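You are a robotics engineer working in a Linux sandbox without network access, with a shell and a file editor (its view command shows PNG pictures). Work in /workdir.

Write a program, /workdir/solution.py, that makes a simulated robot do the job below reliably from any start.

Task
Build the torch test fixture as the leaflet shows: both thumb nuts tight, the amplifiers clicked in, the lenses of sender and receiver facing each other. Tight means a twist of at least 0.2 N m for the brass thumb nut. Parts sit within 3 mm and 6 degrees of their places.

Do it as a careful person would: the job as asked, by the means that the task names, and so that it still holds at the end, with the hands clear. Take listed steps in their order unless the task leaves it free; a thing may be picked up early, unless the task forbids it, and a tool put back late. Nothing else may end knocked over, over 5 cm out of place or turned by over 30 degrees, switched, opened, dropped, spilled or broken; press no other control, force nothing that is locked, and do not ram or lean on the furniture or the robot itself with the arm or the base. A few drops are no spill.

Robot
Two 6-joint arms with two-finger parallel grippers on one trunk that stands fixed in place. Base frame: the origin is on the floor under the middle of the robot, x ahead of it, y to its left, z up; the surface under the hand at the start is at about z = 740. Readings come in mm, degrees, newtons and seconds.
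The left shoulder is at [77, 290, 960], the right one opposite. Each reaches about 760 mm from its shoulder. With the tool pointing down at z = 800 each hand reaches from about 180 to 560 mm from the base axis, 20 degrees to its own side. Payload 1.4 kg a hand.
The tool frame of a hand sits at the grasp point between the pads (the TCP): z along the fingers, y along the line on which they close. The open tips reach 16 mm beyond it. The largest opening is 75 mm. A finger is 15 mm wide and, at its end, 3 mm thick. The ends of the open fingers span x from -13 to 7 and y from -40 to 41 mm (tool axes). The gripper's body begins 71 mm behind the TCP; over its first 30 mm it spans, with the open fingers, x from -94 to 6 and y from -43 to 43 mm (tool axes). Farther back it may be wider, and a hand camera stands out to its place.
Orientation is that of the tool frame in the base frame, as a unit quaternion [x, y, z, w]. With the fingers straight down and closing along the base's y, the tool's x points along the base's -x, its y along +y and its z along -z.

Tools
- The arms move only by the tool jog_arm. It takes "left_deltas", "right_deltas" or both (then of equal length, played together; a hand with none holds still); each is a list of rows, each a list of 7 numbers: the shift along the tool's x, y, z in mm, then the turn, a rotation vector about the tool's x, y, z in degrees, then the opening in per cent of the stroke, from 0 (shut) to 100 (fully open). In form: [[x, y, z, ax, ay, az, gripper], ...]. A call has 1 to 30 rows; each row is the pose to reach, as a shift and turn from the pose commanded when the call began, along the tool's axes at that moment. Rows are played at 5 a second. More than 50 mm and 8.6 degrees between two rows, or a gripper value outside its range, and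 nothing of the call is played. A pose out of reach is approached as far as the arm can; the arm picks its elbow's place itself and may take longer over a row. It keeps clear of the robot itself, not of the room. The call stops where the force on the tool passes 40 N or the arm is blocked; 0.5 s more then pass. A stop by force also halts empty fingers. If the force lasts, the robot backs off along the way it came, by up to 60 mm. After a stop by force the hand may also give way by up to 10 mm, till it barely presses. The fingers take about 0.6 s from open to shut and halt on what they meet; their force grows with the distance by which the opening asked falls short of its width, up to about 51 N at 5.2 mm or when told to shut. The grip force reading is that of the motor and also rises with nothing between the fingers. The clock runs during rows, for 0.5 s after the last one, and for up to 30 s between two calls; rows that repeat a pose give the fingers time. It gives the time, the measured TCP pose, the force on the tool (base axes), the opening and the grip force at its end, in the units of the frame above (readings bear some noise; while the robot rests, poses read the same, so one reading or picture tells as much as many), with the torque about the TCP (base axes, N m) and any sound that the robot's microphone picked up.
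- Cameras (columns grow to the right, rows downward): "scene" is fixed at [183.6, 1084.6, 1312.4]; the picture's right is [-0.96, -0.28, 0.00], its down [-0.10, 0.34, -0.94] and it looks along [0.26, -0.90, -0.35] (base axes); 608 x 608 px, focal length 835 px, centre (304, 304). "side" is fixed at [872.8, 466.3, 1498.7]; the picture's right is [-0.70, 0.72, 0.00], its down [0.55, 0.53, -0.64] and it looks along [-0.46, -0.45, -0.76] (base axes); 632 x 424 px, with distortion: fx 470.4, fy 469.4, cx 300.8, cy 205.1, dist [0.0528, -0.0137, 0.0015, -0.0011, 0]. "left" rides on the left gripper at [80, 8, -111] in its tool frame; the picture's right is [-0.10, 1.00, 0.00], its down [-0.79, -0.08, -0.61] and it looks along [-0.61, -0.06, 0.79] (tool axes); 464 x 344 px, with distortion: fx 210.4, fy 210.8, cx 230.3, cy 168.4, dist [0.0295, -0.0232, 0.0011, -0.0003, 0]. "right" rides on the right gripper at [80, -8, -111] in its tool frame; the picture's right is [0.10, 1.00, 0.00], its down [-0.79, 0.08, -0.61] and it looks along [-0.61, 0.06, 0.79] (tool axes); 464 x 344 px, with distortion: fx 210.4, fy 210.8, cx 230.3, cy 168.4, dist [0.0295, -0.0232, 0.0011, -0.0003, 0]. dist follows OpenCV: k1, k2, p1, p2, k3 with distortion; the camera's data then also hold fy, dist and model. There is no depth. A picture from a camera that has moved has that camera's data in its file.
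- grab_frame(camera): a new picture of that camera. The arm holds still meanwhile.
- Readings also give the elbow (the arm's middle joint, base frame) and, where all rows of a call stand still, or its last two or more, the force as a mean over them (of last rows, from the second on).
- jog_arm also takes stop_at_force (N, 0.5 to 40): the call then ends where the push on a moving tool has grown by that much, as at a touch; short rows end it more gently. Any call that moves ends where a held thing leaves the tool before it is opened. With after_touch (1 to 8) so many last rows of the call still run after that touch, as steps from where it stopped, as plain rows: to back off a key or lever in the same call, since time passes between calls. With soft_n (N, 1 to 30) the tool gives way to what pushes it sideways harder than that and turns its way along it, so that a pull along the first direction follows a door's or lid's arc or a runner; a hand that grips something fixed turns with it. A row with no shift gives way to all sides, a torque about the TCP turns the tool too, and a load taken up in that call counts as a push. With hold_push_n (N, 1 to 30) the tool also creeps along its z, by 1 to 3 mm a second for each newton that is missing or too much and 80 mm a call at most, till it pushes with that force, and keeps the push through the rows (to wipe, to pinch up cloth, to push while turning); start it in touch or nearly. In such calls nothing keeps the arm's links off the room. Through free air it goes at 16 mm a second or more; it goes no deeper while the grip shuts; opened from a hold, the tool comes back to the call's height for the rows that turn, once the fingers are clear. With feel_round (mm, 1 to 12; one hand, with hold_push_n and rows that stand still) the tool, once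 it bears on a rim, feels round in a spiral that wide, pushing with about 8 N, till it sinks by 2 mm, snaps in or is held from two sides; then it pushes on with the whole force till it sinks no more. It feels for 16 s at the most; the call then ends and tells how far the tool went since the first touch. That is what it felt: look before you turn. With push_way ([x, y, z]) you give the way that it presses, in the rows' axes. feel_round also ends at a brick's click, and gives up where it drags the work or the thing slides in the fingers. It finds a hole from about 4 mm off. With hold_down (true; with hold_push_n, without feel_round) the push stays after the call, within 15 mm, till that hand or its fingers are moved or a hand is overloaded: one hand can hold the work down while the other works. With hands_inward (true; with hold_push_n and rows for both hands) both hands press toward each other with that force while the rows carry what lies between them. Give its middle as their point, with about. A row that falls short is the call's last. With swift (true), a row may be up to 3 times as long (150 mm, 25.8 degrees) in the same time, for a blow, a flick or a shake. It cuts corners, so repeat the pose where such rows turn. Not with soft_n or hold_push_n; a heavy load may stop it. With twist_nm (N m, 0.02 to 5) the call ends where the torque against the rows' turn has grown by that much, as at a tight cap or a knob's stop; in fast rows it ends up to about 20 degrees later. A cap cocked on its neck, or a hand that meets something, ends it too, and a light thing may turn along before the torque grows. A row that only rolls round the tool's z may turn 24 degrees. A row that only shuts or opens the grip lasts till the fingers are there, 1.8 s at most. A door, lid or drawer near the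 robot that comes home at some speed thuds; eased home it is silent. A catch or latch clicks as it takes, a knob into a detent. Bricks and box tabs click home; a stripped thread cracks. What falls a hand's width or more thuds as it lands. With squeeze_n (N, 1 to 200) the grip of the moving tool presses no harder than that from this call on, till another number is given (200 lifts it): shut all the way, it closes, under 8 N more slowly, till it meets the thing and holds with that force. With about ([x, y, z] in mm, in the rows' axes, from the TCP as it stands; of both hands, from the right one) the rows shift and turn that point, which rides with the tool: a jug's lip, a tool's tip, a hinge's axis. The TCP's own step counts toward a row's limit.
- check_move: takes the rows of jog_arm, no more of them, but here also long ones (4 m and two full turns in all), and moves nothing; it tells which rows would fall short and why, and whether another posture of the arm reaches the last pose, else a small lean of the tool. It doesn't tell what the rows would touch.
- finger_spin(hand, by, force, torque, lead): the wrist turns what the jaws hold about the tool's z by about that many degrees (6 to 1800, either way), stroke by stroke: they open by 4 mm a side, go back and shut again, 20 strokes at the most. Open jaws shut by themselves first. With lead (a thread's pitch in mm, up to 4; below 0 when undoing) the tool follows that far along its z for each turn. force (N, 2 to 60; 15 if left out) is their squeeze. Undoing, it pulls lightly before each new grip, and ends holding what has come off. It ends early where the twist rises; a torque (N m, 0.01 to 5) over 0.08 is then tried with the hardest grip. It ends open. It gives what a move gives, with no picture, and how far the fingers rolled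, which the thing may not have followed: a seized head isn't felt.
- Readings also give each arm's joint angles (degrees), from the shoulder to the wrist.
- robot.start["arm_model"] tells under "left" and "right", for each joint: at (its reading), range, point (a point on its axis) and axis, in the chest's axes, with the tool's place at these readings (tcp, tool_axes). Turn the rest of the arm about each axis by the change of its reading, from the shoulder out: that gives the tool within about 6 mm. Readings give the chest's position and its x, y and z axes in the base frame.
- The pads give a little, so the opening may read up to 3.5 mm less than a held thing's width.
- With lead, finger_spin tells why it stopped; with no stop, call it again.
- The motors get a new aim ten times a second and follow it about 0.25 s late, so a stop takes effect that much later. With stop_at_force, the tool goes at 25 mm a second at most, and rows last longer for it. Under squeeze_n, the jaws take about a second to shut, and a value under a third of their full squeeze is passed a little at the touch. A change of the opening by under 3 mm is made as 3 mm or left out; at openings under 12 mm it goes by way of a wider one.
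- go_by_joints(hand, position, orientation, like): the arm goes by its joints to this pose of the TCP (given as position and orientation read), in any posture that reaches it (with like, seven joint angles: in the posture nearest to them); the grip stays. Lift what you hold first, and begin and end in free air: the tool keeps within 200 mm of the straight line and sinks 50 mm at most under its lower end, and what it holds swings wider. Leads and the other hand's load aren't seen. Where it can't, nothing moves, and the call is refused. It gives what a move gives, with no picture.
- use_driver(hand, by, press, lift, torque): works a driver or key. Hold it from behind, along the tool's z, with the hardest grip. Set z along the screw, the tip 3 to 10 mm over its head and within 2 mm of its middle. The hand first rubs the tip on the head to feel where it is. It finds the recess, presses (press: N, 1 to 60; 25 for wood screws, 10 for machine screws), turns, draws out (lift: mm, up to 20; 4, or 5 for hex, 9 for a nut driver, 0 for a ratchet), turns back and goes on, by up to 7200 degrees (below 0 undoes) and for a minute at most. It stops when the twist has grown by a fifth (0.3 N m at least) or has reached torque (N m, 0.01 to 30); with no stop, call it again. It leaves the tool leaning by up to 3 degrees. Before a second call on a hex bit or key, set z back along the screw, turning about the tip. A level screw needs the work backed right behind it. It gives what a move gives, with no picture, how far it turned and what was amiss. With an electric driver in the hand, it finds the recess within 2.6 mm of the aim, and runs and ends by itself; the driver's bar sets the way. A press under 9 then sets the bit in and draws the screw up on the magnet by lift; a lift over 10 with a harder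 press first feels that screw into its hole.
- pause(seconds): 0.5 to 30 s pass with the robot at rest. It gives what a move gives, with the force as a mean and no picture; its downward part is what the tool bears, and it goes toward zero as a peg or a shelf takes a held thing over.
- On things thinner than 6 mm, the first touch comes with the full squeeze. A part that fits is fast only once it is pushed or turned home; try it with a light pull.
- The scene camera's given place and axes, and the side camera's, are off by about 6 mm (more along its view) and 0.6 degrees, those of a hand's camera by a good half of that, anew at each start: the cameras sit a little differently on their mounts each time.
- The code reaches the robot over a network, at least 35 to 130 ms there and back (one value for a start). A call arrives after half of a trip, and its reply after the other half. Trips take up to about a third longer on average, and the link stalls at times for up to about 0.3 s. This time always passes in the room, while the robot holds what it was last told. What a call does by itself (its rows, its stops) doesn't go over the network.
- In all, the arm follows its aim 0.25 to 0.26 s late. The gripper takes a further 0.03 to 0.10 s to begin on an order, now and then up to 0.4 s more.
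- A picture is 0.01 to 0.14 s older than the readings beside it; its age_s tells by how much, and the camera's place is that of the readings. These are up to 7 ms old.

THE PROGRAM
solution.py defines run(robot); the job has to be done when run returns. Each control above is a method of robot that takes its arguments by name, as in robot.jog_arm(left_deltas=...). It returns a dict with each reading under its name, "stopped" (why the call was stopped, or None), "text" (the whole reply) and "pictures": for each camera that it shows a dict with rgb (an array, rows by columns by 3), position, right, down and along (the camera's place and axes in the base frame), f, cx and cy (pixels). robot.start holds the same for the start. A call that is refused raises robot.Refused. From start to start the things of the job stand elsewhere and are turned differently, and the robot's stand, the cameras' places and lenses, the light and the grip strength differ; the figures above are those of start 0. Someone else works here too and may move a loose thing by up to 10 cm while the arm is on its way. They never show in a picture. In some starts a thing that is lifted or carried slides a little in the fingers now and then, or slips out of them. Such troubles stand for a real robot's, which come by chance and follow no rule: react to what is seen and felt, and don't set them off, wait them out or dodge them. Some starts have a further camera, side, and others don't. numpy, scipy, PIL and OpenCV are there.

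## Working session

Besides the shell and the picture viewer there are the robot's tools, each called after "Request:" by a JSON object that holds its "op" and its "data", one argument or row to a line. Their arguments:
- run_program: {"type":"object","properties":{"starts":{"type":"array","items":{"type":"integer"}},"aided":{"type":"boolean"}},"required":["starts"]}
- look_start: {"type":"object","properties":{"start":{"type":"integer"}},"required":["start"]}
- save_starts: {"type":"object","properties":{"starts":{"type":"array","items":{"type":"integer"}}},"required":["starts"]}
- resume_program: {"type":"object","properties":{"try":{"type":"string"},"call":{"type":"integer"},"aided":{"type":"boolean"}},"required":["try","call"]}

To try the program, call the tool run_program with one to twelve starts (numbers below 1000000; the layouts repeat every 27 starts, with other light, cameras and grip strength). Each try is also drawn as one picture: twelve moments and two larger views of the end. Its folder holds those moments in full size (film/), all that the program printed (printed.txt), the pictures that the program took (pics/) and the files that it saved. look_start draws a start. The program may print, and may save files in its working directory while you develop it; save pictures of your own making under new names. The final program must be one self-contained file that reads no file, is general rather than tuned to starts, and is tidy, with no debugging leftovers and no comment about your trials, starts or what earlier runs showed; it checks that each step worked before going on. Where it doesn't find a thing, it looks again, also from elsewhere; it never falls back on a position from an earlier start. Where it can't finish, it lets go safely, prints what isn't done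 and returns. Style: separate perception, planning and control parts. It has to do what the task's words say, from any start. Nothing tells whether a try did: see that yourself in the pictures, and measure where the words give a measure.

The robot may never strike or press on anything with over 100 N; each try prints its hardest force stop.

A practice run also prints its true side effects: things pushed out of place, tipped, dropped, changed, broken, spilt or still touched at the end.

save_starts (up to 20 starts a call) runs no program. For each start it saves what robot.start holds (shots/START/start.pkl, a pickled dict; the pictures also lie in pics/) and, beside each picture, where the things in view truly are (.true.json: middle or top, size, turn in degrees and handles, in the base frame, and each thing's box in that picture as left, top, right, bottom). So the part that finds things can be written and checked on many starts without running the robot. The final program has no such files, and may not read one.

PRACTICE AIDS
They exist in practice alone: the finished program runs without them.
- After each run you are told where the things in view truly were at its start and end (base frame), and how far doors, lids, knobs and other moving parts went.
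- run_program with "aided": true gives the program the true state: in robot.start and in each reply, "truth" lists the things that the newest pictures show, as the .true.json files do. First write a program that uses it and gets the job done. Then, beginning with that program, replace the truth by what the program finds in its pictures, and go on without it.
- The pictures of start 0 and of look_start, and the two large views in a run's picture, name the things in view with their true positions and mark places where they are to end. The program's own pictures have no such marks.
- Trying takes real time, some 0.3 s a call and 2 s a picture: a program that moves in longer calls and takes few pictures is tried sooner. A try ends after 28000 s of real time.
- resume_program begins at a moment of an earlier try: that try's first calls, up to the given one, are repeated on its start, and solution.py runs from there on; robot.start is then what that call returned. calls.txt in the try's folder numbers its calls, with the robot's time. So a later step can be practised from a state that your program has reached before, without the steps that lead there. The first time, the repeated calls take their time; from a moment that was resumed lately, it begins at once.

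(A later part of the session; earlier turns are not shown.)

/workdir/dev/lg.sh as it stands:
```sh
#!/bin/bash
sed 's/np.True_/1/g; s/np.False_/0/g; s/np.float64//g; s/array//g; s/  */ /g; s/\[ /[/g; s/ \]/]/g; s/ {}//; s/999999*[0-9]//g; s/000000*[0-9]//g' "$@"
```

```bash
cd /workdir && dev/lg.sh runs/016_start3/log.txt | cut -c1-230 | head -150
```

```text
fixture [500.13 -49.41] [360.0, -40.0, 764.0]
survey [('l', 1), ('l', 1), ('l', 1), ('l', 1), ('l', 1), ('l', 1), ('r', 1), ('r', 1), ('r', 1), ('r', 1), ('r', 1), ('r', 1)] t 76.0
left mount [-1.21 -1.37 4.64] kin [-0.97 -0.99 0.71] off [-0.24 0.71 -0.31 1.48 -0.58 3.68]
right mount [-2.5 -4.11 -0.23] kin [-0.66 -3.81 -0.04] off [0.56 -0.13 0.33 1.4 2.21 0.3]
tilted fibre amplifier 95 0.57
tilted fibre amplifier 90 0.58
plan buffer [-212. 207. 750.] 1.94 right 1 tilt 9.5
 hover fit [-0.58 0.89 0.02 0. 0.01 -0.] 0.43 True
 at grasp [0.01 -2.09 0.52 -0.27 0.88 0.2]
 at grasp [0.81 -0.24 0.69 0.12 0.74 -0.15]
 closed 14.1 16 56.9 [0.02 0.13 0.02 0.01 -0.01 0.]
 in hand [1.55 0.15 0.59 0.05 1.49 -0.01] 0.33 True sd [3.38 2.33 4.71]
 place tilt 12.10888768906226
 in hand [0.53 -0.12 -1.04 0.03 1.04 -0.01] 0.47 True sd [0.66 0.52 0.81]
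 try 0 pred [0.24 0.41] down [0.7 -0.1 0.97] worked [0.54 -0.78 -7.29] rot [-0.88 -1.64 -0.3] {'truth': [{'name': 'buffer', 'centre': [603.0, -27.0, 750.0], 'size': [16.0, 16.0, 20.0], 'yaw': 107.0, 'tilt': 0, 'foot_top_z': [740.0
 lower [0.35 -1.81 -32.41] left -1.41 {'truth': [{'name': 'buffer', 'centre': [603.0, -27.0, 750.0], 'size': [16.0, 16.0, 20.0], 'yaw': 107.0, 'tilt': 0, 'foot_top_z': [740.0, 760.0]}, {'name': 'buffer', 'centre': [394.0, 215.0, 7
 lower [-0.07 -1.68 -32.79] left -1.79 {'truth': [{'name': 'buffer', 'centre': [603.0, -27.0, 750.0], 'size': [16.0, 16.0, 20.0], 'yaw': 107.0, 'tilt': 0, 'foot_top_z': [740.0, 760.0]}, {'name': 'buffer', 'centre': [394.0, 215.0, 
 released [-0.92 -0.29 2.27 -0.31 0.58 0.] 0.49 truth (([-1., -35., 772.]), -40.0, 0)
== done buffer t 123.6
plan buffer [-77. 183. 758.] 1.91 left 1 tilt 4.
 hover fit [-0. 0.07 0. -0.03 0.03 0.] 0.69 True
 at grasp [-1.22 0.43 -0.39 -1.76 1.24 0.66]
 closed 13.9 16 57.7 [-0.07 -0. -0.01 0. 0.01 -0.]
 in hand [0.02 0.21 0.09 -0.06 -1.07 -0.01] 0.53 True sd [2.81 1.71 6.2]
 place tilt 6.218555630464233
 in hand [0.34 0.07 -0.44 -0.12 -0.6 -0.01] 0.48 True sd [0.48 0.73 1.64]
 try 0 pred [-0.82 0.18] down [0.45 0.25 -1.7] worked [-0.17 0.61 -14.42] rot [1.21 -1.17 -0.14] {'truth': [{'name': 'buffer', 'centre': [603.0, -27.0, 750.0], 'size': [16.0, 16.0, 20.0], 'yaw': 107.0, 'tilt': 0, 'foot_top_z': [74
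 lower [0.65 -0.06 -33.55] left -2.55 {'truth': [{'name': 'buffer', 'centre': [603.0, -27.0, 750.0], 'size': [16.0, 16.0, 20.0], 'yaw': 107.0, 'tilt': 0, 'foot_top_z': [740.0, 760.0]}, {'name': 'buffer', 'centre': [394.0, 215.0, 7
 lower [0.36 -0.15 -34.24] left -3.24 {'truth': [{'name': 'buffer', 'centre': [603.0, -27.0, 750.0], 'size': [16.0, 16.0, 20.0], 'yaw': 107.0, 'tilt': 0, 'foot_top_z': [740.0, 760.0]}, {'name': 'buffer', 'centre': [394.0, 215.0, 7
 lower [0.43 -0.13 -34.57] left -3.57 {'truth': [{'name': 'buffer', 'centre': [603.0, -27.0, 750.0], 'size': [16.0, 16.0, 20.0], 'yaw': 107.0, 'tilt': 0, 'foot_top_z': [740.0, 760.0]}, {'name': 'buffer', 'centre': [394.0, 215.0, 7
 released [1.03 0.85 1.91 1.29 -0.6 -0.] 0.55 truth (([33., 115., 772.]), -145.0, 0)
== done buffer t 175.8
plan buffer [-116. 255. 758.] 1.79 left 1 tilt 4.
 hover fit [0.17 -0.05 0.01 -0.01 0.03 0.] 0.58 True
 at grasp [-1.46 0.51 -0.9 -0.67 0.82 0.61]
 closed 13.9 16 57.0 [0.01 -0.26 0.07 -0.01 -0.01 -0.06]
 in hand [0.16 0.04 0.25 -0.02 -1.44 0.] 0.6 True sd [3.4 1.28 4.77]
 place tilt 4.261065176998195
 in hand [-0.23 0.05 0.56 -0.16 -0.97 0.01] 0.45 True sd [0.66 1.44 2.17]
 try 0 pred [-1.61 1.22] down [-2.41 1.31 0.72] worked [-2.75 1.85 -1.14] rot [-0.57 0.01 -0.18] {'truth': [{'name': 'buffer', 'centre': [603.0, -27.0, 750.0], 'size': [16.0, 16.0, 20.0], 'yaw': 107.0, 'tilt': 0, 'foot_top_z': [74
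 try 1 pred [-2.08 2.06] down [-0.67 1.44 0.74] worked [0.56 0.61 0.73] rot [-0.68 0.01 -0.11] {'truth': [{'name': 'buffer', 'centre': [603.0, -27.0, 750.0], 'size': [16.0, 16.0, 20.0], 'yaw': 107.0, 'tilt': 0, 'foot_top_z': [740.
 try 2 pred [-1.64 0.12] down [0.36 -1.23 3.43] worked [-2.26 0.07 -1.12] rot [-0.79 -0.58 -0.2] {'truth': [{'name': 'buffer', 'centre': [603.0, -27.0, 750.0], 'size': [16.0, 16.0, 20.0], 'yaw': 107.0, 'tilt': 0, 'foot_top_z': [74
 try 3 pred [2.7 0.81] down [0.94 0.8 -15.43] worked [5.07 -1.98 -42.95] rot [-1.58 -0.58 0.14] {'truth': [{'name': 'buffer', 'centre': [603.0, -27.0, 750.0], 'size': [16.0, 16.0, 20.0], 'yaw': 107.0, 'tilt': 0, 'foot_top_z': [740
 lower [3.9 -2.2 -44.82] left -1.82 {'truth': [{'name': 'buffer', 'centre': [603.0, -27.0, 750.0], 'size': [16.0, 16.0, 20.0], 'yaw': 107.0, 'tilt': 0, 'foot_top_z': [740.0, 760.0]}, {'name': 'buffer', 'centre': [509.0, 75.0, 772.
 lower [6.18 -3.22 -44.46] left -1.46 {'truth': [{'name': 'buffer', 'centre': [603.0, -27.0, 750.0], 'size': [16.0, 16.0, 20.0], 'yaw': 107.0, 'tilt': 0, 'foot_top_z': [740.0, 760.0]}, {'name': 'buffer', 'centre': [509.0, 75.0, 77
 released [0.83 0.07 1.37 -0.21 0.92 0.] 0.48 truth (([-1., 115., 772.]), 55.0, 0)
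== done buffer t 257.1
plan buffer [93. 13. 750.] 2.3 right 1 tilt 30.
 hover fit [1.41 1.54 -0. 0. -0.01 0.] 0.36 True
 at grasp [-1.34 -1.47 -0.54 0.4 1.46 -0.1]
 closed 14.1 16 57.1 [-0.26 0.53 0.16 0.01 -0.02 0.05]
 in hand [1.07 0.35 0.33 -0.07 0.32 0.05] 0.18 True sd [4.37 1.32 2.63]
 place tilt 31.78603696447715
 in hand [0.26 0.02 -0.75 -0.08 0.22 0.05] 0.31 True sd [1.02 0.75 0.8]
 try 0 pred [-0.9 0.48] down [-1.62 0.71 -1.19] worked [-1.22 1.08 -7.47] rot [0.37 -0.25 -0.44] {'truth': [{'name': 'buffer', 'centre': [542.0, -75.0, 809.0], 'size': [16.0, 16.0, 20.0], 'yaw': 137.0, 'tilt': 1, 'foot_top_z': [79
 lower [-1.01 0.72 -45.21] left -2.21 {'truth': [{'name': 'buffer', 'centre': [543.0, -75.0, 772.0], 'size': [16.0, 16.0, 20.0], 'yaw': 138.0, 'tilt': 1, 'foot_top_z': [762.0, 782.0]}, {'name': 'buffer', 'centre': [509.0, 75.0, 77
 lower [-0.82 0.33 -45.61] left -2.61 {'truth': [{'name': 'buffer', 'centre': [543.0, -75.0, 772.0], 'size': [16.0, 16.0, 20.0], 'yaw': 138.0, 'tilt': 1, 'foot_top_z': [762.0, 782.0]}, {'name': 'buffer', 'centre': [509.0, 75.0, 77
 released [-0.03 0.01 0.19 0.12 -0.09 -0.] 0.4 truth (([33., -35., 772.]), 138.0, 0)
== done buffer t 304.3
plan nest plate [-150. 0. 764.] 1.93 left 1 tilt 25.
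 hover fit [-0.11 -0. 0.15 -0.07 0.09 -0.05] 0.8 True
 at grasp [0.41 -0.08 0.53 -0.88 0.89 -0.43]
 closed 55.6 56 57.3 [-0.22 -0.31 0.08 -0.01 -0.01 -0.04]
 in hand [-0.92 -0.02 0.19 0.14 -0.05 0.07] 0.76 True sd [0.08 0.08 0.09]
 place tilt 24.10052330645777
 in hand [0.01 0.04 -0.03 0.08 -0.68 -0.05] 0.66 True sd [0.08 0.09 0.1]
 try 0 pred [-1.57 5.6] down [-1.51 6.24 0.39] worked [-1.54 6.86 -1.01] rot [0.67 -1.91 -0.72] {'truth': [{'name': 'buffer', 'centre': [543.0, -75.0, 772.0], 'size': [16.0, 16.0, 20.0], 'yaw': 138.0, 'tilt': 0, 'foot_top_z': [762
 try 1 pred [0.11 1.89] down [-0.38 2.86 1.11] worked [0.02 4.71 -1.19] rot [0.85 -1.65 -0.16] {'truth': [{'name': 'buffer', 'centre': [543.0, -75.0, 772.0], 'size': [16.0, 16.0, 20.0], 'yaw': 138.0, 'tilt': 0, 'foot_top_z': [762.
 try 2 pred [-2.07 1.47] down [-2.14 2.12 0.87] worked [-1.79 3.45 -1.1] rot [1.23 -2.45 -0.54] {'truth': [{'name': 'buffer', 'centre': [543.0, -75.0, 772.0], 'size': [16.0, 16.0, 20.0], 'yaw': 138.0, 'tilt': 0, 'foot_top_z': [762
 try 3 pred [0.75 3.91] down [0.7 4.5 1.84] worked [1.56 3.31 -0.98] rot [0.87 -2.3 -0.31] {'truth': [{'name': 'buffer', 'centre': [543.0, -75.0, 772.0], 'size': [16.0, 16.0, 20.0], 'yaw': 138.0, 'tilt': 0, 'foot_top_z': [762.0, 7
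 try 4 pred [-2.24 0.86] down [-1.86 0.24 1.38] worked [1.7 1.09 -3.51] rot [1.2 -3.49 -0.5] {'truth': [{'name': 'buffer', 'centre': [543.0, -75.0, 772.0], 'size': [16.0, 16.0, 20.0], 'yaw': 138.0, 'tilt': 0, 'foot_top_z': [762.0,
 lower [2.51 0.84 -9.92] left 13.08 {'truth': [{'name': 'buffer', 'centre': [543.0, -75.0, 772.0], 'size': [16.0, 16.0, 20.0], 'yaw': 138.0, 'tilt': 0, 'foot_top_z': [762.0, 782.0]}, {'name': 'buffer', 'centre': [509.0, 75.0, 772.
 lower [3.21 -0.46 -24.57] left -1.57 {'truth': [{'name': 'buffer', 'centre': [543.0, -75.0, 772.0], 'size': [16.0, 16.0, 20.0], 'yaw': 138.0, 'tilt': 2, 'foot_top_z': [762.0, 782.0]}, {'name': 'buffer', 'centre': [509.0, 75.0, 77
 lower [4.46 -0.65 -24.63] left -1.63 {'truth': [{'name': 'buffer', 'centre': [543.0, -75.0, 772.0], 'size': [16.0, 16.0, 20.0], 'yaw': 138.0, 'tilt': 2, 'foot_top_z': [762.0, 782.0]}, {'name': 'buffer', 'centre': [509.0, 75.0, 77
 released [1.35 0.15 -0.82 -0.01 0.74 -0.07] 0.75 truth (([15., 41., 786.]), -90.0, 0)
== done nest plate t 407.9
plan brass thumb nut [-106. 138. 757.] 1.82 left 1 tilt 9.5
 hover fit [0.53 0.02 0.07 -0.01 -0.02 0.] 0.6 True
 at grasp [-0.08 0.2 0.58 0.42 -0.05 0.18]
 closed 24.1 26 57.2 [0.17 0.27 0.01 0.06 -0.04 0.02]
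 in hand [0.81 -0.18 -0.47 0.03 -2.4 -0.] 0.65 True sd [1.33 1.1 1.63]
 place tilt 7.803966651266434
 in hand [-0.47 0.04 0.45 -0.03 2.02 0.01] 0.77 True sd [0.74 0.64 1.]
 try 0 pred [-2.19 1.33] down [-2.48 1.85 -0.17] worked [-4.19 2.82 -1.96] rot [-0.76 -1.58 -0.45] {'truth': [{'name': 'buffer', 'centre': [543.0, -75.0, 772.0], 'size': [16.0, 16.0, 20.0], 'yaw': 138.0, 'tilt': 0, 'foot_top_z': [
 lower [-4.41 1.75 -1.85] left 13.15 {'truth': [{'name': 'buffer', 'centre': [543.0, -75.0, 772.0], 'size': [16.0, 16.0, 20.0], 'yaw': 138.0, 'tilt': 0, 'foot_top_z': [762.0, 782.0]}, {'name': 'buffer', 'centre': [509.0, 75.0, 772
 nut at [-7.34 2.45 10.66] 0.01 (([33., 205., 761.]), 12.0, 90)
 range 195 tilt 9.5
 stroke 0 e0 [2.77 -0.79 3.23] turned [1.03 -1.65 159.63] e1 [-2.11 -2.11 5.62 -0.15 0.01 5.66] op 5.4 mom [-0.06, 0.0, 0.12] (([33., 205., 761.]), 12.0, 90) {'truth': [{'name': 'buffer', 'centre': [543.0, -75.0, 772.0], 'size': [
 stroke 1 e0 [5.3 2.4 1.69] turned [1.61 -0.32 158.62] e1 [-1.07 -1.92 1.32 0.06 -0.01 5.48] op 5.4 mom [0.01, 0.12, 0.12] (([33., 205., 761.]), 12.0, 90) {'truth': [{'name': 'buffer', 'centre': [543.0, -75.0, 772.0], 'size': [16.
 stroke 2 e0 [4.28 1.9 1.47] turned [1.31 -0.03 158.9] e1 [-0.78 -1.76 1.15 0.19 -0.09 5.34] op 5.4 mom [-0.01, 0.1, 0.12] (([33., 205., 761.]), 12.0, 90) {'truth': [{'name': 'buffer', 'centre': [543.0, -75.0, 772.0], 'size': [16.
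 stroke 3 e0 [6. 2.06 1.76] turned [1.63 -0.4 158.7] e1 [-0.95 -1.73 1.4 0.07 -0.11 5.49] op 5.4 mom [0.0, 0.09, 0.13] (([33., 205., 761.]), 12.0, 90) {'truth': [{'name': 'buffer', 'centre': [543.0, -75.0, 772.0], 'size': [16.0, 1
 stroke 4 e0 [3.87 1.82 0.76] turned [0.72 0.04 158.51] e1 [-0.65 -1.96 1.37 0.1 -0.09 5.57] op 5.4 mom [-0.02, 0.13, 0.12] (([33., 205., 761.]), 12.0, 90) {'truth': [{'name': 'buffer', 'centre': [543.0, -75.0, 772.0], 'size': [16
 stroke 5 e0 [4.46 0.81 1.64] turned [1.16 -0.37 158.41] e1 [-1.4 -2.16 0.89 0.07 0.05 5.63] op 5.4 mom [-0.04, 0.07, 0.12] (([33., 205., 761.]), 12.0, 90) {'truth': [{'name': 'buffer', 'centre': [543.0, -75.0, 772.0], 'size': [16
 nut at [0.01 -0.01 0.21] 0.0 (([33., 205., 761.]), 12.0, 90)
 range 195 tilt 9.5
 stroke 6 e0 [-1.86 1.34 -1.9] turned [-0.57 0.05 159.18] e1 [-1.17 -1.74 3.61 -0.16 -0.21 5.51] op 5.4 mom [-0.09, -0.03, 0.11] (([33., 205., 761.]), 12.0, 90) {'truth': [{'name': 'buffer', 'centre': [543.0, -75.0, 772.0], 'size'
 stroke 7 e0 [1.15 -0.74 1.97] turned [1.54 -0.81 158.29] e1 [-0.98 -2.22 7.59 -0.16 -0.41 5.53] op 5.3 mom [-0.08, -0.05, 0.11] (([33., 205., 761.]), 12.0, 90) {'truth': [{'name': 'buffer', 'centre': [543.0, -75.0, 772.0], 'size'
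 stroke 8 e0 [1.67 -0.65 1.43] turned [1.39 -0.9 158.96] e1 [-0.98 -2.17 6.77 -0.12 -0.38 5.52] op 5.4 mom [-0.08, -0.04, 0.12] (([33., 205., 761.]), 12.0, 90) {'truth': [{'name': 'buffer', 'centre': [543.0, -75.0, 772.0], 'size':
 stroke 9 e0 [2.86 -0.68 3.37] turned [1.65 -1.11 158.83] e1 [-0.55 -2.06 5.05 -0.18 -0.4 5.6] op 5.4 mom [-0.1, -0.03, 0.13] (([33., 205., 761.]), 12.0, 90) {'truth': [{'name': 'buffer', 'centre': [543.0, -75.0, 772.0], 'size': [
 stroke 10 e0 [4.31 -1.49 3.97] turned [1.7 -1.52 158.58] e1 [-1.01 -1.71 3.89 -0.09 -0.18 5.29] op 5.3 mom [-0.04, 0.01, 0.16] (([33., 205., 761.]), 12.0, 90) {'truth': [{'name': 'buffer', 'centre': [543.0, -75.0, 772.0], 'size':
 stroke 11 e0 [2.04 -1.54 0.13] turned [1.27 -1.2 158.36] e1 [-0.94 -1.9 4.03 -0.22 -0.28 5.63] op 5.4 mom [-0.09, -0.01, 0.12] (([33., 205., 761.]), 12.0, 90) {'truth': [{'name': 'buffer', 'centre': [543.0, -75.0, 772.0], 'size':
 nut at [0. -0.02 0.27] 0.0 (([33., 205., 761.]), 12.0, 90)
 range 195 tilt 9.5
 stroke 12 e0 [0.84 -0.03 1.33] turned [0.69 -0.09 159.2] e1 [-1.41 -1.59 2.74 -0.12 -0.4 5.66] op 5.4 mom [-0.14, -0.08, 0.09] (([33., 205., 761.]), 12.0, 90) {'truth': [{'name': 'buffer', 'centre': [543.0, -75.0, 772.0], 'size':
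 stroke 13 e0 [0.92 -0.64 1.09] turned [1.37 -0.87 158.69] e1 [-1.06 -2.17 6.09 -0.14 -0.39 5.32] op 5.4 mom [-0.09, -0.07, 0.1] (([33., 205., 761.]), 12.0, 90) {'truth': [{'name': 'buffer', 'centre': [543.0, -75.0, 772.0], 'size'
 stroke 14 e0 [2.48 -0.8 3.16] turned [1.41 -0.97 158.26] e1 [-0.94 -2.25 7.78 -0.09 -0.3 5.7] op 5.4 mom [-0.06, -0.01, 0.07] (([33., 205., 761.]), 12.0, 90) {'truth': [{'name': 'buffer', 'centre': [543.0, -75.0, 772.0], 'size': 
 stroke 15 e0 [0.52 0.3 1.09] turned [1.2 -1.08 158.48] e1 [-0.67 -2.11 7.5 -0.35 -0.32 5.65] op 5.4 mom [-0.16, -0.18, 0.11] (([33., 205., 761.]), 12.0, 90) {'truth': [{'name': 'buffer', 'centre': [543.0, -75.0, 772.0], 'size': [
 stroke 16 e0 [1.95 -0.18 1.73] turned [1.28 -0.84 158.63] e1 [-0.77 -1.7 6.31 -0.23 -0.29 5.33] op 5.4 mom [-0.07, -0.03, 0.12] (([33., 205., 761.]), 12.0, 90) {'truth': [{'name': 'buffer', 'centre': [543.0, -75.0, 772.0], 'size'
 stroke 17 e0 [1.6 -0.34 0.46] turned [1.27 -0.83 158.62] e1 [-1.21 -2.15 5.37 -0.12 -0.35 5.51] op 5.4 mom [-0.1, -0.03, 0.1] (([33., 205., 761.]), 12.0, 90) {'truth': [{'name': 'buffer', 'centre': [543.0, -75.0, 772.0], 'size': 
 nut at [0. -0.01 0.1] 0.0 (([33., 205., 761.]), 12.0, 90)
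 range 195 tilt 9.5
 stroke 18 e0 [-1.79 1.31 -1.73] turned [-0.43 0.24 159.44] e1 [-1.11 -1.79 2.91 -0.21 -0.42 5.35] op 5.3 mom [-0.1, -0.04, 0.14] (([33., 205., 761.]), 12.0, 90) {'truth': [{'name': 'buffer', 'centre': [543.0, -75.0, 772.0], 'size
 stroke 19 e0 [2.09 -1.28 2.25] turned [0.6 -0.51 158.34] e1 [-1.32 -2.13 3.63 -0.12 -0.28 5.42] op 5.4 mom [-0.12, -0.04, 0.17] (([33., 205., 761.]), 12.0, 90) {'truth': [{'name': 'buffer', 'centre': [543.0, -75.0, 772.0], 'size'
 stroke 20 e0 [3.03 -1.95 3.57] turned [1.73 -1.43 158.36] e1 [-0.94 -2.34 4.92 -0.11 -0.31 5.65] op 5.4 mom [-0.1, 0.04, 0.16] (([33., 205., 761.]), 12.0, 90) {'truth': [{'name': 'buffer', 'centre': [543.0, -75.0, 772.0], 'size':
 stroke 21 e0 [4.49 -1.58 4.69] turned [2. -1.57 158.85] e1 [-0.74 -2.28 5.35 -0.13 -0.37 5.52] op 5.4 mom [-0.09, -0.03, 0.1] (([33., 205., 761.]), 12.0, 90) {'truth': [{'name': 'buffer', 'centre': [543.0, -75.0, 772.0], 'size': 
 stroke 22 e0 [2.57 -0.75 2.22] turned [1.46 -1.34 158.79] e1 [-0.84 -2.52 5.48 -0.27 -0.41 5.58] op 5.3 mom [-0.11, -0.03, 0.13] (([33., 205., 761.]), 12.0, 90) {'truth': [{'name': 'buffer', 'centre': [543.0, -75.0, 772.0], 'size
 stroke 23 e0 [4.55 -2.49 4.94] turned [2.28 -1.85 158.35] e1 [-0.67 -2.69 5.43 -0.25 -0.46 5.73] op 5.3 mom [-0.13, -0.11, 0.12] (([33., 205., 761.]), 12.0, 90) {'truth': [{'name': 'buffer', 'centre': [543.0, -75.0, 772.0], 'size
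 nut at [0.01 -0.01 0.2] 0.0 (([33., 205., 761.]), 12.0, 90)
 range 195 tilt 9.5
 stroke 24 e0 [1.46 -0.34 1.04] turned [0.36 -0.69 159.24] e1 [-1.31 -1.88 2.57 -0.24 -0.3 5.4] op 5.3 mom [-0.08, -0.04, 0.16] (([33., 205., 761.]), 12.0, 90) {'truth': [{'name': 'buffer', 'centre': [543.0, -75.0, 772.0], 'size':
 stroke 25 e0 [4.05 -1.95 6.19] turned [1.64 -1.54 158.28] e1 [-1.09 -2.32 6.41 -0.22 -0.31 5.59] op 5.3 mom [-0.15, -0.08, 0.14] (([33., 205., 761.]), 12.0, 90) {'truth': [{'name': 'buffer', 'centre': [543.0, -75.0, 772.0], 'size
== done thumb nut t 1068.5
plan brass thumb nut [-8. 282. 757.] 2.46 left 1 tilt 30.
 hover fit [0.36 0.4 0.06 -0.03 -0.03 -0.] 0.67 True
 at grasp [0.09 0.31 -0.46 -0.29 0.05 -0.19]
 closed 24.3 26 57.3 [0.02 0.1 0.07 0.06 -0.01 0.03]
 in hand [0.5 -0.07 -0.3 -0.06 -1.34 0.03] 0.65 True sd [1.85 0.67 1.1]
 place tilt 28.62709807171089
STOPPED stopped in row 9 (left hand): the force on the tool passed its limit at 63 N (the readings are from after the stop); the commanded pose is now the measured one
^^^^
 File "solution.py", line 1467, in run1
 log('STOPPED',e); arm=[a for a in W.arms if a.aim is None][0]; arm.aim=arm.q.copy(); arm.set_grip(70); arm.held=None; lift(arm,40); break
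 ~~~~~~~~~~~~^^^^
 File "solution.py", line 1246, in set_grip
 self.play([self.q, self.q], opening, **options)
 ~~~~~~~~~^^^^^^^^^^^^^^^^^^^^^^^^^^^^^^^^^^^^^^
 File "solution.py", line 1209, in play
 raise Stopped(reply["stopped"])
<run_path>.Stopped: stopped in row 1 (left hand): the force on the tool passed its limit at 55 N (the readings are from after the stop); the commanded pose is now the measured one
```

```bash
cd /workdir && sed "s/{'truth'.*//" runs/016_start11/log.txt | dev/lg.sh | cut -c1-200 | awk '!/stroke [0-9]* /||NR%3==0' | sed -n '1,200p' | tail -150 | head -140
```

```text
 closed 14.3 16 52.1 [-0.07 0. 0.06 -0. 0.01 0.]
 in hand [0.58 -0.24 0.48 0.11 -1.06 -0.02] 0.43 True sd [4.65 0.85 5.02]
 place tilt 9.376759143894338
 in hand [0.17 -0.06 0.02 0.02 -0.99 -0.] 0.45 True sd [0.9 0.79 1.2]
 try 0 pred [-0.08 0.3] down [-0.61 0.8 -1.03] worked [-0.28 0.05 -13.88] rot [-0.73 1.48 -0.42] 
 lower [-0.54 -0.43 -45.28] left -2.28 
 lower [-0.44 -0.5 -45.42] left -2.42 
 released [0.99 0.37 -0.24 0.1 0.75 0.] 0.41 truth (([33., -35., 772.]), -148.0, 0)
== done buffer t 264.8
plan nest plate [-150. 0. 764.] 1.61 left 1 tilt 0.0
 hover fit [-0.07 0.05 0.21 -0.02 0.03 0.02] 0.79 True
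 at grasp [-1.62 2. 1.7 0.7 0.8 0.24]
 at grasp [0.56 -0.65 1.05 0.13 0.27 0.21]
 closed 55.7 56 52.0 [-0.44 -0.09 -0.06 0.1 0.03 -0.11]
 in hand [0.65 -0.05 -0.29 -0.09 -0.05 0.25] 0.66 True sd [0.07 0.13 0.16]
 place tilt 0.13933041380113584
 in hand [-0.02 0.06 6.72 0. -1. 0.37] 0.65 True sd [0.07 0.16 0.16]
 try 0 pred [0.73 4.74] down [1.42 4.64 2.79] worked [0.92 5.18 -0.59] rot [1.46 -0.42 0.3] 
 try 1 pred [1.24 4.48] down [1.19 5.37 0.25] worked [1.04 5.13 -0.63] rot [1.54 -0.57 0.13] 
 try 2 pred [0.34 0.79] down [0.4 0.56 -1.39] worked [0. 1.96 -14.97] rot [2.47 -1.54 0.14] 
 lower [0.93 2.04 -23.62] left -0.62 
 lower [1.28 2.21 -23.85] left -0.85 
 released [1.37 0.85 0.46 0.07 0.38 -0.18] 0.81 truth (([16., 40., 786.]), -90.0, 0)
== done nest plate t 330.2
plan brass thumb nut [6. 207. 757.] 1.88 left 1 tilt 0.0
 hover fit [0.45 -0.34 0.06 0. -0. 0.] 0.54 True
 at grasp [-0.76 -0.44 2.07 0.78 0.26 -0.17]
 at grasp [0.58 -1.22 1.9 0.74 -0.06 -0.28]
 closed 24.4 26 51.4 [0.1 0.24 -0.2 0.09 -0.01 -0.]
 in hand [0.84 -0.05 -0. 0. -1.36 0.] 0.35 True sd [1.35 1.91 2.71]
 place tilt 1.0134109335580042
 in hand [1.27 0.09 1.56 0.02 -1.72 0.] 0.49 True sd [0.75 0.38 1.32]
 try 0 pred [0.14 0.26] down [0.45 0.54 -0.02] worked [0.38 1.01 -7.8] rot [-0.52 -0.63 -0.26] 
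 lower [1.07 1.37 -8.51] left 6.49 
 nut at [1.39 0.31 6.48] 0.59 (([-1., 115., 805.]), 166.0, 0)
 range 195 tilt 0.0
 stroke 0 e0 [1. -0.02 2.32] turned [0.53 -0.17 160.12] e1 [-2.49 -1.13 2.96 -0.32 -0.25 5.32] op 25.1 mom [-0.15, -0.13, 0.1] (([-1., 115., 804.]), -33.0, 0) 
 stroke 3 e0 [-0.68 -0.36 3.72] turned [0.79 -0.55 158.68] e1 [-2.2 -0.33 3.84 -0.37 -0.4 5.2] op 25.3 mom [-0.18, -0.12, 0.11] (([-1., 115., 803.]), 86.0, 0) 
 nut at [1.21 0.56 3.62] 0.53 (([-1., 115., 802.]), 47.0, 0)
 range 195 tilt 0.0
 stroke 7 e0 [-1.7 0.28 3.49] turned [0.74 -0.51 158.53] e1 [-2.03 -0.26 3.9 -0.15 -0.29 5.36] op 24.8 mom [-0.24, 0.0, 0.13] (([-1., 115., 800.]), 9.0, 0) 
 stroke 10 e0 [-0.2 0.02 4.62] turned [1.06 -0.22 159.3] e1 [-1.57 0.36 5. -0.21 -0.69 4.49] op 25.3 mom [-0.08, -0.02, 0.27] (([-1., 115., 799.]), 144.0, 0) 
 nut at [1.25 0.55 0.85] 0.56 (([-1., 115., 799.]), 143.0, 0)
 range 195 tilt 0.0
 stroke 14 e0 [-0.9 0.59 4.66] turned [0.93 0.05 159.9] e1 [-1.19 0.79 4.62 -0.07 -0.42 3.86] op 24.8 mom [-0.07, -0.06, 0.3] (([-1., 115., 799.]), 138.0, 0) 
 stroke 17 e0 [-0.77 0.65 3.99] turned [0.67 -0. 160.25] e1 [-1.29 0.42 4.6 -0.06 -0.38 3.71] op 24.6 mom [-0.11, -0.11, 0.43] (([-1., 115., 799.]), 135.0, 0) 
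 nut at [1.08 0.56 0.94] 0.51 (([-1., 115., 799.]), 134.0, 0)
 range 195 tilt 0.0
 stroke 18 e0 [0.15 -0.26 1.98] turned [0.23 -0.54 161.56] e1 [-1.39 0.35 3.52 -0.01 -0.2 3.6] op 24.6 mom [-0.01, -0.06, 0.43] (([-1., 115., 799.]), 133.0, 0) 
 stroke 21 e0 [0.29 0.58 4.7] turned [1.09 -0.3 160.01] e1 [-1.65 -0.14 4.84 -0.31 -0.64 3.69] op 24.6 mom [-0.13, -0.02, 0.38] (([-1., 115., 799.]), 131.0, 0) 
 nut at [1.02 0.68 0.91] 0.51 (([-1., 116., 799.]), 130.0, 0)
 range 195 tilt 0.0
 stroke 25 e0 [-0.36 0.59 3.43] turned [2.32 -4.51 -85.45] e1 [-17.98 5.24 2.96 4.99 1.86 -110.92] op 0.0 mom [0.01, -0.02, 0.01] (([-1., 116., 799.]), 129.0, 0) stopped in row 17 (left hand): the hel
== done thumb nut t 995.8
plan brass thumb nut [-214. 212. 749.] 2.05 left 1 tilt 9.5
 hover fit [-0.3 -0.34 0.02 -0.02 0.01 -0.] 0.48 True
 at grasp [-0.11 -0.25 -0.48 -0.7 0.93 0.09]
 closed 24.8 26 51.5 [-0.47 -0.05 0.22 -0. 0.11 -0.01]
 in hand [0.17 -0.17 0.01 -0.01 0.05 -0.] 0.13 True sd [1.83 0.9 3.48]
 place tilt 9.129215499048208
 in hand [1.29 0.16 -0.39 0. 1.54 0.] 0.35 True sd [0.54 0.64 1.78]
 try 0 pred [-1.04 1.48] down [-0.96 2.02 -0.47] worked [-0.38 1.68 -10.21] rot [0.5 -0.49 -0.4] 
 lower [-0.17 1.59 -10.46] left 4.54 
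 nut at [1.68 0.41 5.52] 0.46 (([33., -34., 805.]), 16.0, 0)
 range 195 tilt 9.5
 stroke 2 e0 [4.29 -2.46 6.34] turned [0.58 -1.11 158.15] e1 [-2.19 -2.35 5.4 -0.48 -0.04 5.39] op 25.3 mom [-0.11, 0.03, 0.18] (([33., -34., 803.]), 132.0, 0) 
 stroke 5 e0 [4.42 -2.44 6.92] turned [0.55 -0.87 157.99] e1 [-2.05 -2.5 6.88 -0.27 -0.26 5.64] op 25.3 mom [-0.07, 0.04, 0.15] (([33., -34., 802.]), -112.0, 0) 
 nut at [0.92 -0.5 3.37] 0.49 (([33., -34., 802.]), -111.0, 0)
 range 195 tilt 9.5
 stroke 6 e0 [1.78 -0.47 2.83] turned [0.02 -0.3 159.5] e1 [-1.74 -2.22 2.48 -0.06 -0.06 5.37] op 24.8 mom [-0.08, 0.06, 0.12] (([33., -34., 801.]), 50.0, 0) 
 stroke 9 e0 [4.03 -2.92 5.03] turned [0.41 0.01 158.24] e1 [-1.49 -1.82 5.32 0.2 -0.08 5.35] op 25.3 mom [-0.02, 0.16, 0.13] (([33., -34., 799.]), 164.0, 0) 
 nut at [1.06 -0.48 0.71] 0.44 (([33., -34., 799.]), -8.0, 0)
 range 195 tilt 9.5
 stroke 13 e0 [2.41 -1.68 6.57] turned [0.54 -0.03 157.8] e1 [-0.09 -1.06 6.2 0.11 -0.41 5.68] op 25.1 mom [-0.08, 0.0, 0.11] (([33., -34., 799.]), -11.0, 0) 
 stroke 16 e0 [2.63 -1.79 6.45] turned [0.87 -0.11 158.29] e1 [-0.12 -1.24 6.42 0. -0.5 5.23] op 25.3 mom [-0.1, -0.02, 0.2] (([33., -34., 799.]), -16.0, 0) 
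 nut at [1.07 -0.22 0.45] 0.43 (([33., -34., 799.]), -17.0, 0)
 range 195 tilt 9.5
 stroke 20 e0 [2.05 -2.71 6.82] turned [1.02 -0.07 158.96] e1 [-0.35 -1.33 6.52 0.04 -0.52 4.89] op 25.3 mom [-0.16, -0.02, 0.25] (([32., -34., 799.]), -19.0, 0) 
 stroke 23 e0 [3.53 -2.84 6.84] turned [0.46 -0.06 158.74] e1 [-0.98 -1.89 5.69 0.08 -0.31 4.74] op 25.3 mom [-0.12, 0.0, 0.24] (([32., -34., 799.]), -20.0, 0) 
 nut at [1.1 -0.64 1.01] 0.45 (([32., -34., 799.]), -20.0, 0)
 range 195 tilt 9.5
 stroke 24 e0 [2.03 -1.43 6.47] turned [0.84 -0.33 159.88] e1 [-0.33 -1.42 5.3 0.04 -0.43 5.] op 25.1 mom [-0.09, 0.01, 0.24] (([32., -34., 799.]), -21.0, 0) 
== done thumb nut t 1666.7
plan fibre amplifier [-139.78 -307.23 752.51] 5.41 right 2 tilt 11.016362944725955
 hover fit [-0.02 -3.16 -0.1 0.03 -0.01 1.8] 0.58 True
 at grasp [-1.99 -0.01 -0.54 0.71 0.93 -0.28]
 at grasp [-1.47 -0.43 -0.52 0.72 0.81 0.1]
 closed 39.1 40 51.9 [-0.15 -0.04 -0.08 0.03 0. -0.02]
 in hand [0.25 0.03 0.67 -0.28 0.29 0.52] 0.4 True sd [0.53 1.09 1.13]
 staged [1.87 -1.98 -2.64 0.09 0.97 -0.03]
 released [-1.98 0.64 0.27 1.72 1.06 -0.05] 0.74 truth (([-132., -118., 755.]), -171.0, 90)
plan fibre amplifier [-131.98 -119.36 755.27] 3.38 right 1 tilt 33.133808358560756
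 hover fit [0.21 0.08 -0.03 -0.02 -0. -0.58] 0.79 True
 at grasp [-1.21 -2.67 -1.12 0.17 1.11 -0.45]
 at grasp [0.29 -0.51 -0.82 0.93 0.67 -0.56]
 closed 39.1 40 52.0 [0.19 0.14 0.21 -0.02 -0.18 0.01]
 in hand [-1.16 -0.08 0.28 -0.02 -1.36 0.01] 0.64 True sd [0.46 1.04 2.3]
 place tilt 52.55384474075009
 in hand [0.73 -0.02 -1.6 0.02 3.97 -0.05] 0.56 True sd [1.17 0.36 0.69]
 try 0 pred [0.09 0.59] down [0.65 0.28 0.05] worked [-0.26 -0.48 -4.68] rot [0.11 0.17 -0.24] 
 lower [-1.06 -0.34 -5.27] left 0.73 
 lower [-1.18 0. -5.91] left 0.09 
 lower [-1.31 0.01 -6.32] left -0.32 
 push 6 [-1.41 0.52 -6.5] 
 push 10 [-2.6 0.32 -8.25] 
 push 15 [-3.36 -1.1 -10.8] {'heard': 'snap', 'truth': [{'name': 'buffer', 'centre': [458.0, 26.0, 772.0], 'size': [16.0, 16.0, 20.0], 'yaw': -63.0, 'tilt': 0, 'foot_top_z': [762.0, 782.0]}, {'name': 
 push 20 [-5.42 -2.13 -13.72] 
STOPPED stopped in row 8 (right hand): the arm was blocked; the commanded pose is now the measured one
plan fibre amplifier [-43.09 16.23 774.87] 2.02 left 1 tilt 0.652814728475591
 hover fit [1.47 -0.76 -0.03 0. -0.01 -0.65] 0.79 True
 at grasp [1.95 1.64 -2.37 -1.57 2.35 0.91]
 at grasp [4.27 0.25 0.17 -2.58 2.55 0.64]
 closed 39.1 40 51.9 [-0.52 -2.34 -0.01 -0.55 0.11 -0.05]
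STOPPED stopped in row 6 (left hand): the held thing left the tool; the commanded pose is now the measured one
plan head nest [-211.09 -137.5 759.98] 2.6 left 1 tilt 3.2985900852451464
 hover fit [-2.32 0.42 -0.03 0.01 -0.01 0.] 0.69 True
 at grasp [-0.3 0.48 0.66 -0.07 0.73 0.41]
 closed 48.8 50 52.3 [-0.49 0.17 0.22 0.06 0.07 -0.02]
 in hand [1. 0.1 0.41 0.04 -1.69 0.02] 0.65 True sd [1.34 1.15 0.75]
 place tilt 31.011836447294343
 in hand [1.48 0.17 0.66 0.07 8.34 0.03] 0.67 True sd [0.33 0.32 0.4]
 try 0 pred [-0.69 -0.82] down [-0.47 -0.55 -0.1] worked [-1.03 -0.96 -2.52] rot [-0.08 0.52 -0.26] {'stops so far': 1, 'truth': [{'name': 'buffer', 'centre': [458.0, 26.0, 772.0], 'size': [16.0, 16.0
 lower [-0.64 -1. -3.65] left 7.35 {'stops so far': 1, 'truth': [{'name': 'buffer', 'centre': [458.0, 26.0, 772.0], 'size': [16.0, 16.0, 20.0], 'yaw': -63.0, 'tilt': 0, 'foot_top_z': [762.0, 782.0]}, 
 lower [-0.8 -1.14 -3.97] left 7.03 {'stops so far': 1, 'truth': [{'name': 'buffer', 'centre': [458.0, 26.0, 772.0], 'size': [16.0, 16.0, 20.0], 'yaw': -63.0, 'tilt': 0, 'foot_top_z': [762.0, 782.0]},
 released [-1.26 0.27 0.54 2.06 -0.09 -0.] 0.81 truth (([15., 14., 792.]), 78.0, 0)
== done head nest t 1809.8
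plan barrel holder [43. 267. 784.] 1.52 left 1 tilt 0.0
 hover fit [0.47 -0.1 0.05 -0.06 -0.05 0.] 0.63 True
 at grasp [0.47 -0.06 1.33 -0.07 -0.07 0.13]
 closed 40.9 42 51.8 [0.19 0.27 -0.13 -0.01 -0.05 0.07]
 in hand [-0.26 -0.18 -0.47 -0.21 1.21 0.] 0.68 True sd [0.84 0.18 0.86]
 place tilt 1.2109094254932642
 in hand [0.96 -0.09 -1.27 -0.56 -1.3 -0.] 0.58 True sd [0.22 0.43 0.45]
 try 0 pred [-0.02 -0.79] down [-2.02 -1.22 -3.93] worked [-2.74 -0.97 -11.62] rot [-0.29 0.74 -0.27] {'stops so far': 1, 'truth': [{'name': 'buffer', 'centre': [458.0, 26.0, 772.0], 'size': [16.0, 16
 lower [-2.6 -1.13 -12.59] left -0.59 {'stops so far': 1, 'truth': [{'name': 'buffer', 'centre': [458.0, 26.0, 772.0], 'size': [16.0, 16.0, 20.0], 'yaw': -63.0, 'tilt': 0, 'foot_top_z': [762.0, 782.0]
 lower [-2.52 -1.17 -12.95] left -0.95 {'stops so far': 1, 'truth': [{'name': 'buffer', 'centre': [458.0, 26.0, 772.0], 'size': [16.0, 16.0, 20.0], 'yaw': -63.0, 'tilt': 0, 'foot_top_z': [762.0, 782.0
 released [-0.91 -0.29 -0.13 -0.94 -0.31 -0.] 0.62 truth (([15., 70., 814.]), 31.0, 0)
== done barrel holder t 1853.0
plan setting gauge [-24. -195. 794.] 2.0 left 1 tilt 25.
 hover fit [-0.09 -1.58 0.02 0.02 -0.06 0.] 0.09 True
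```

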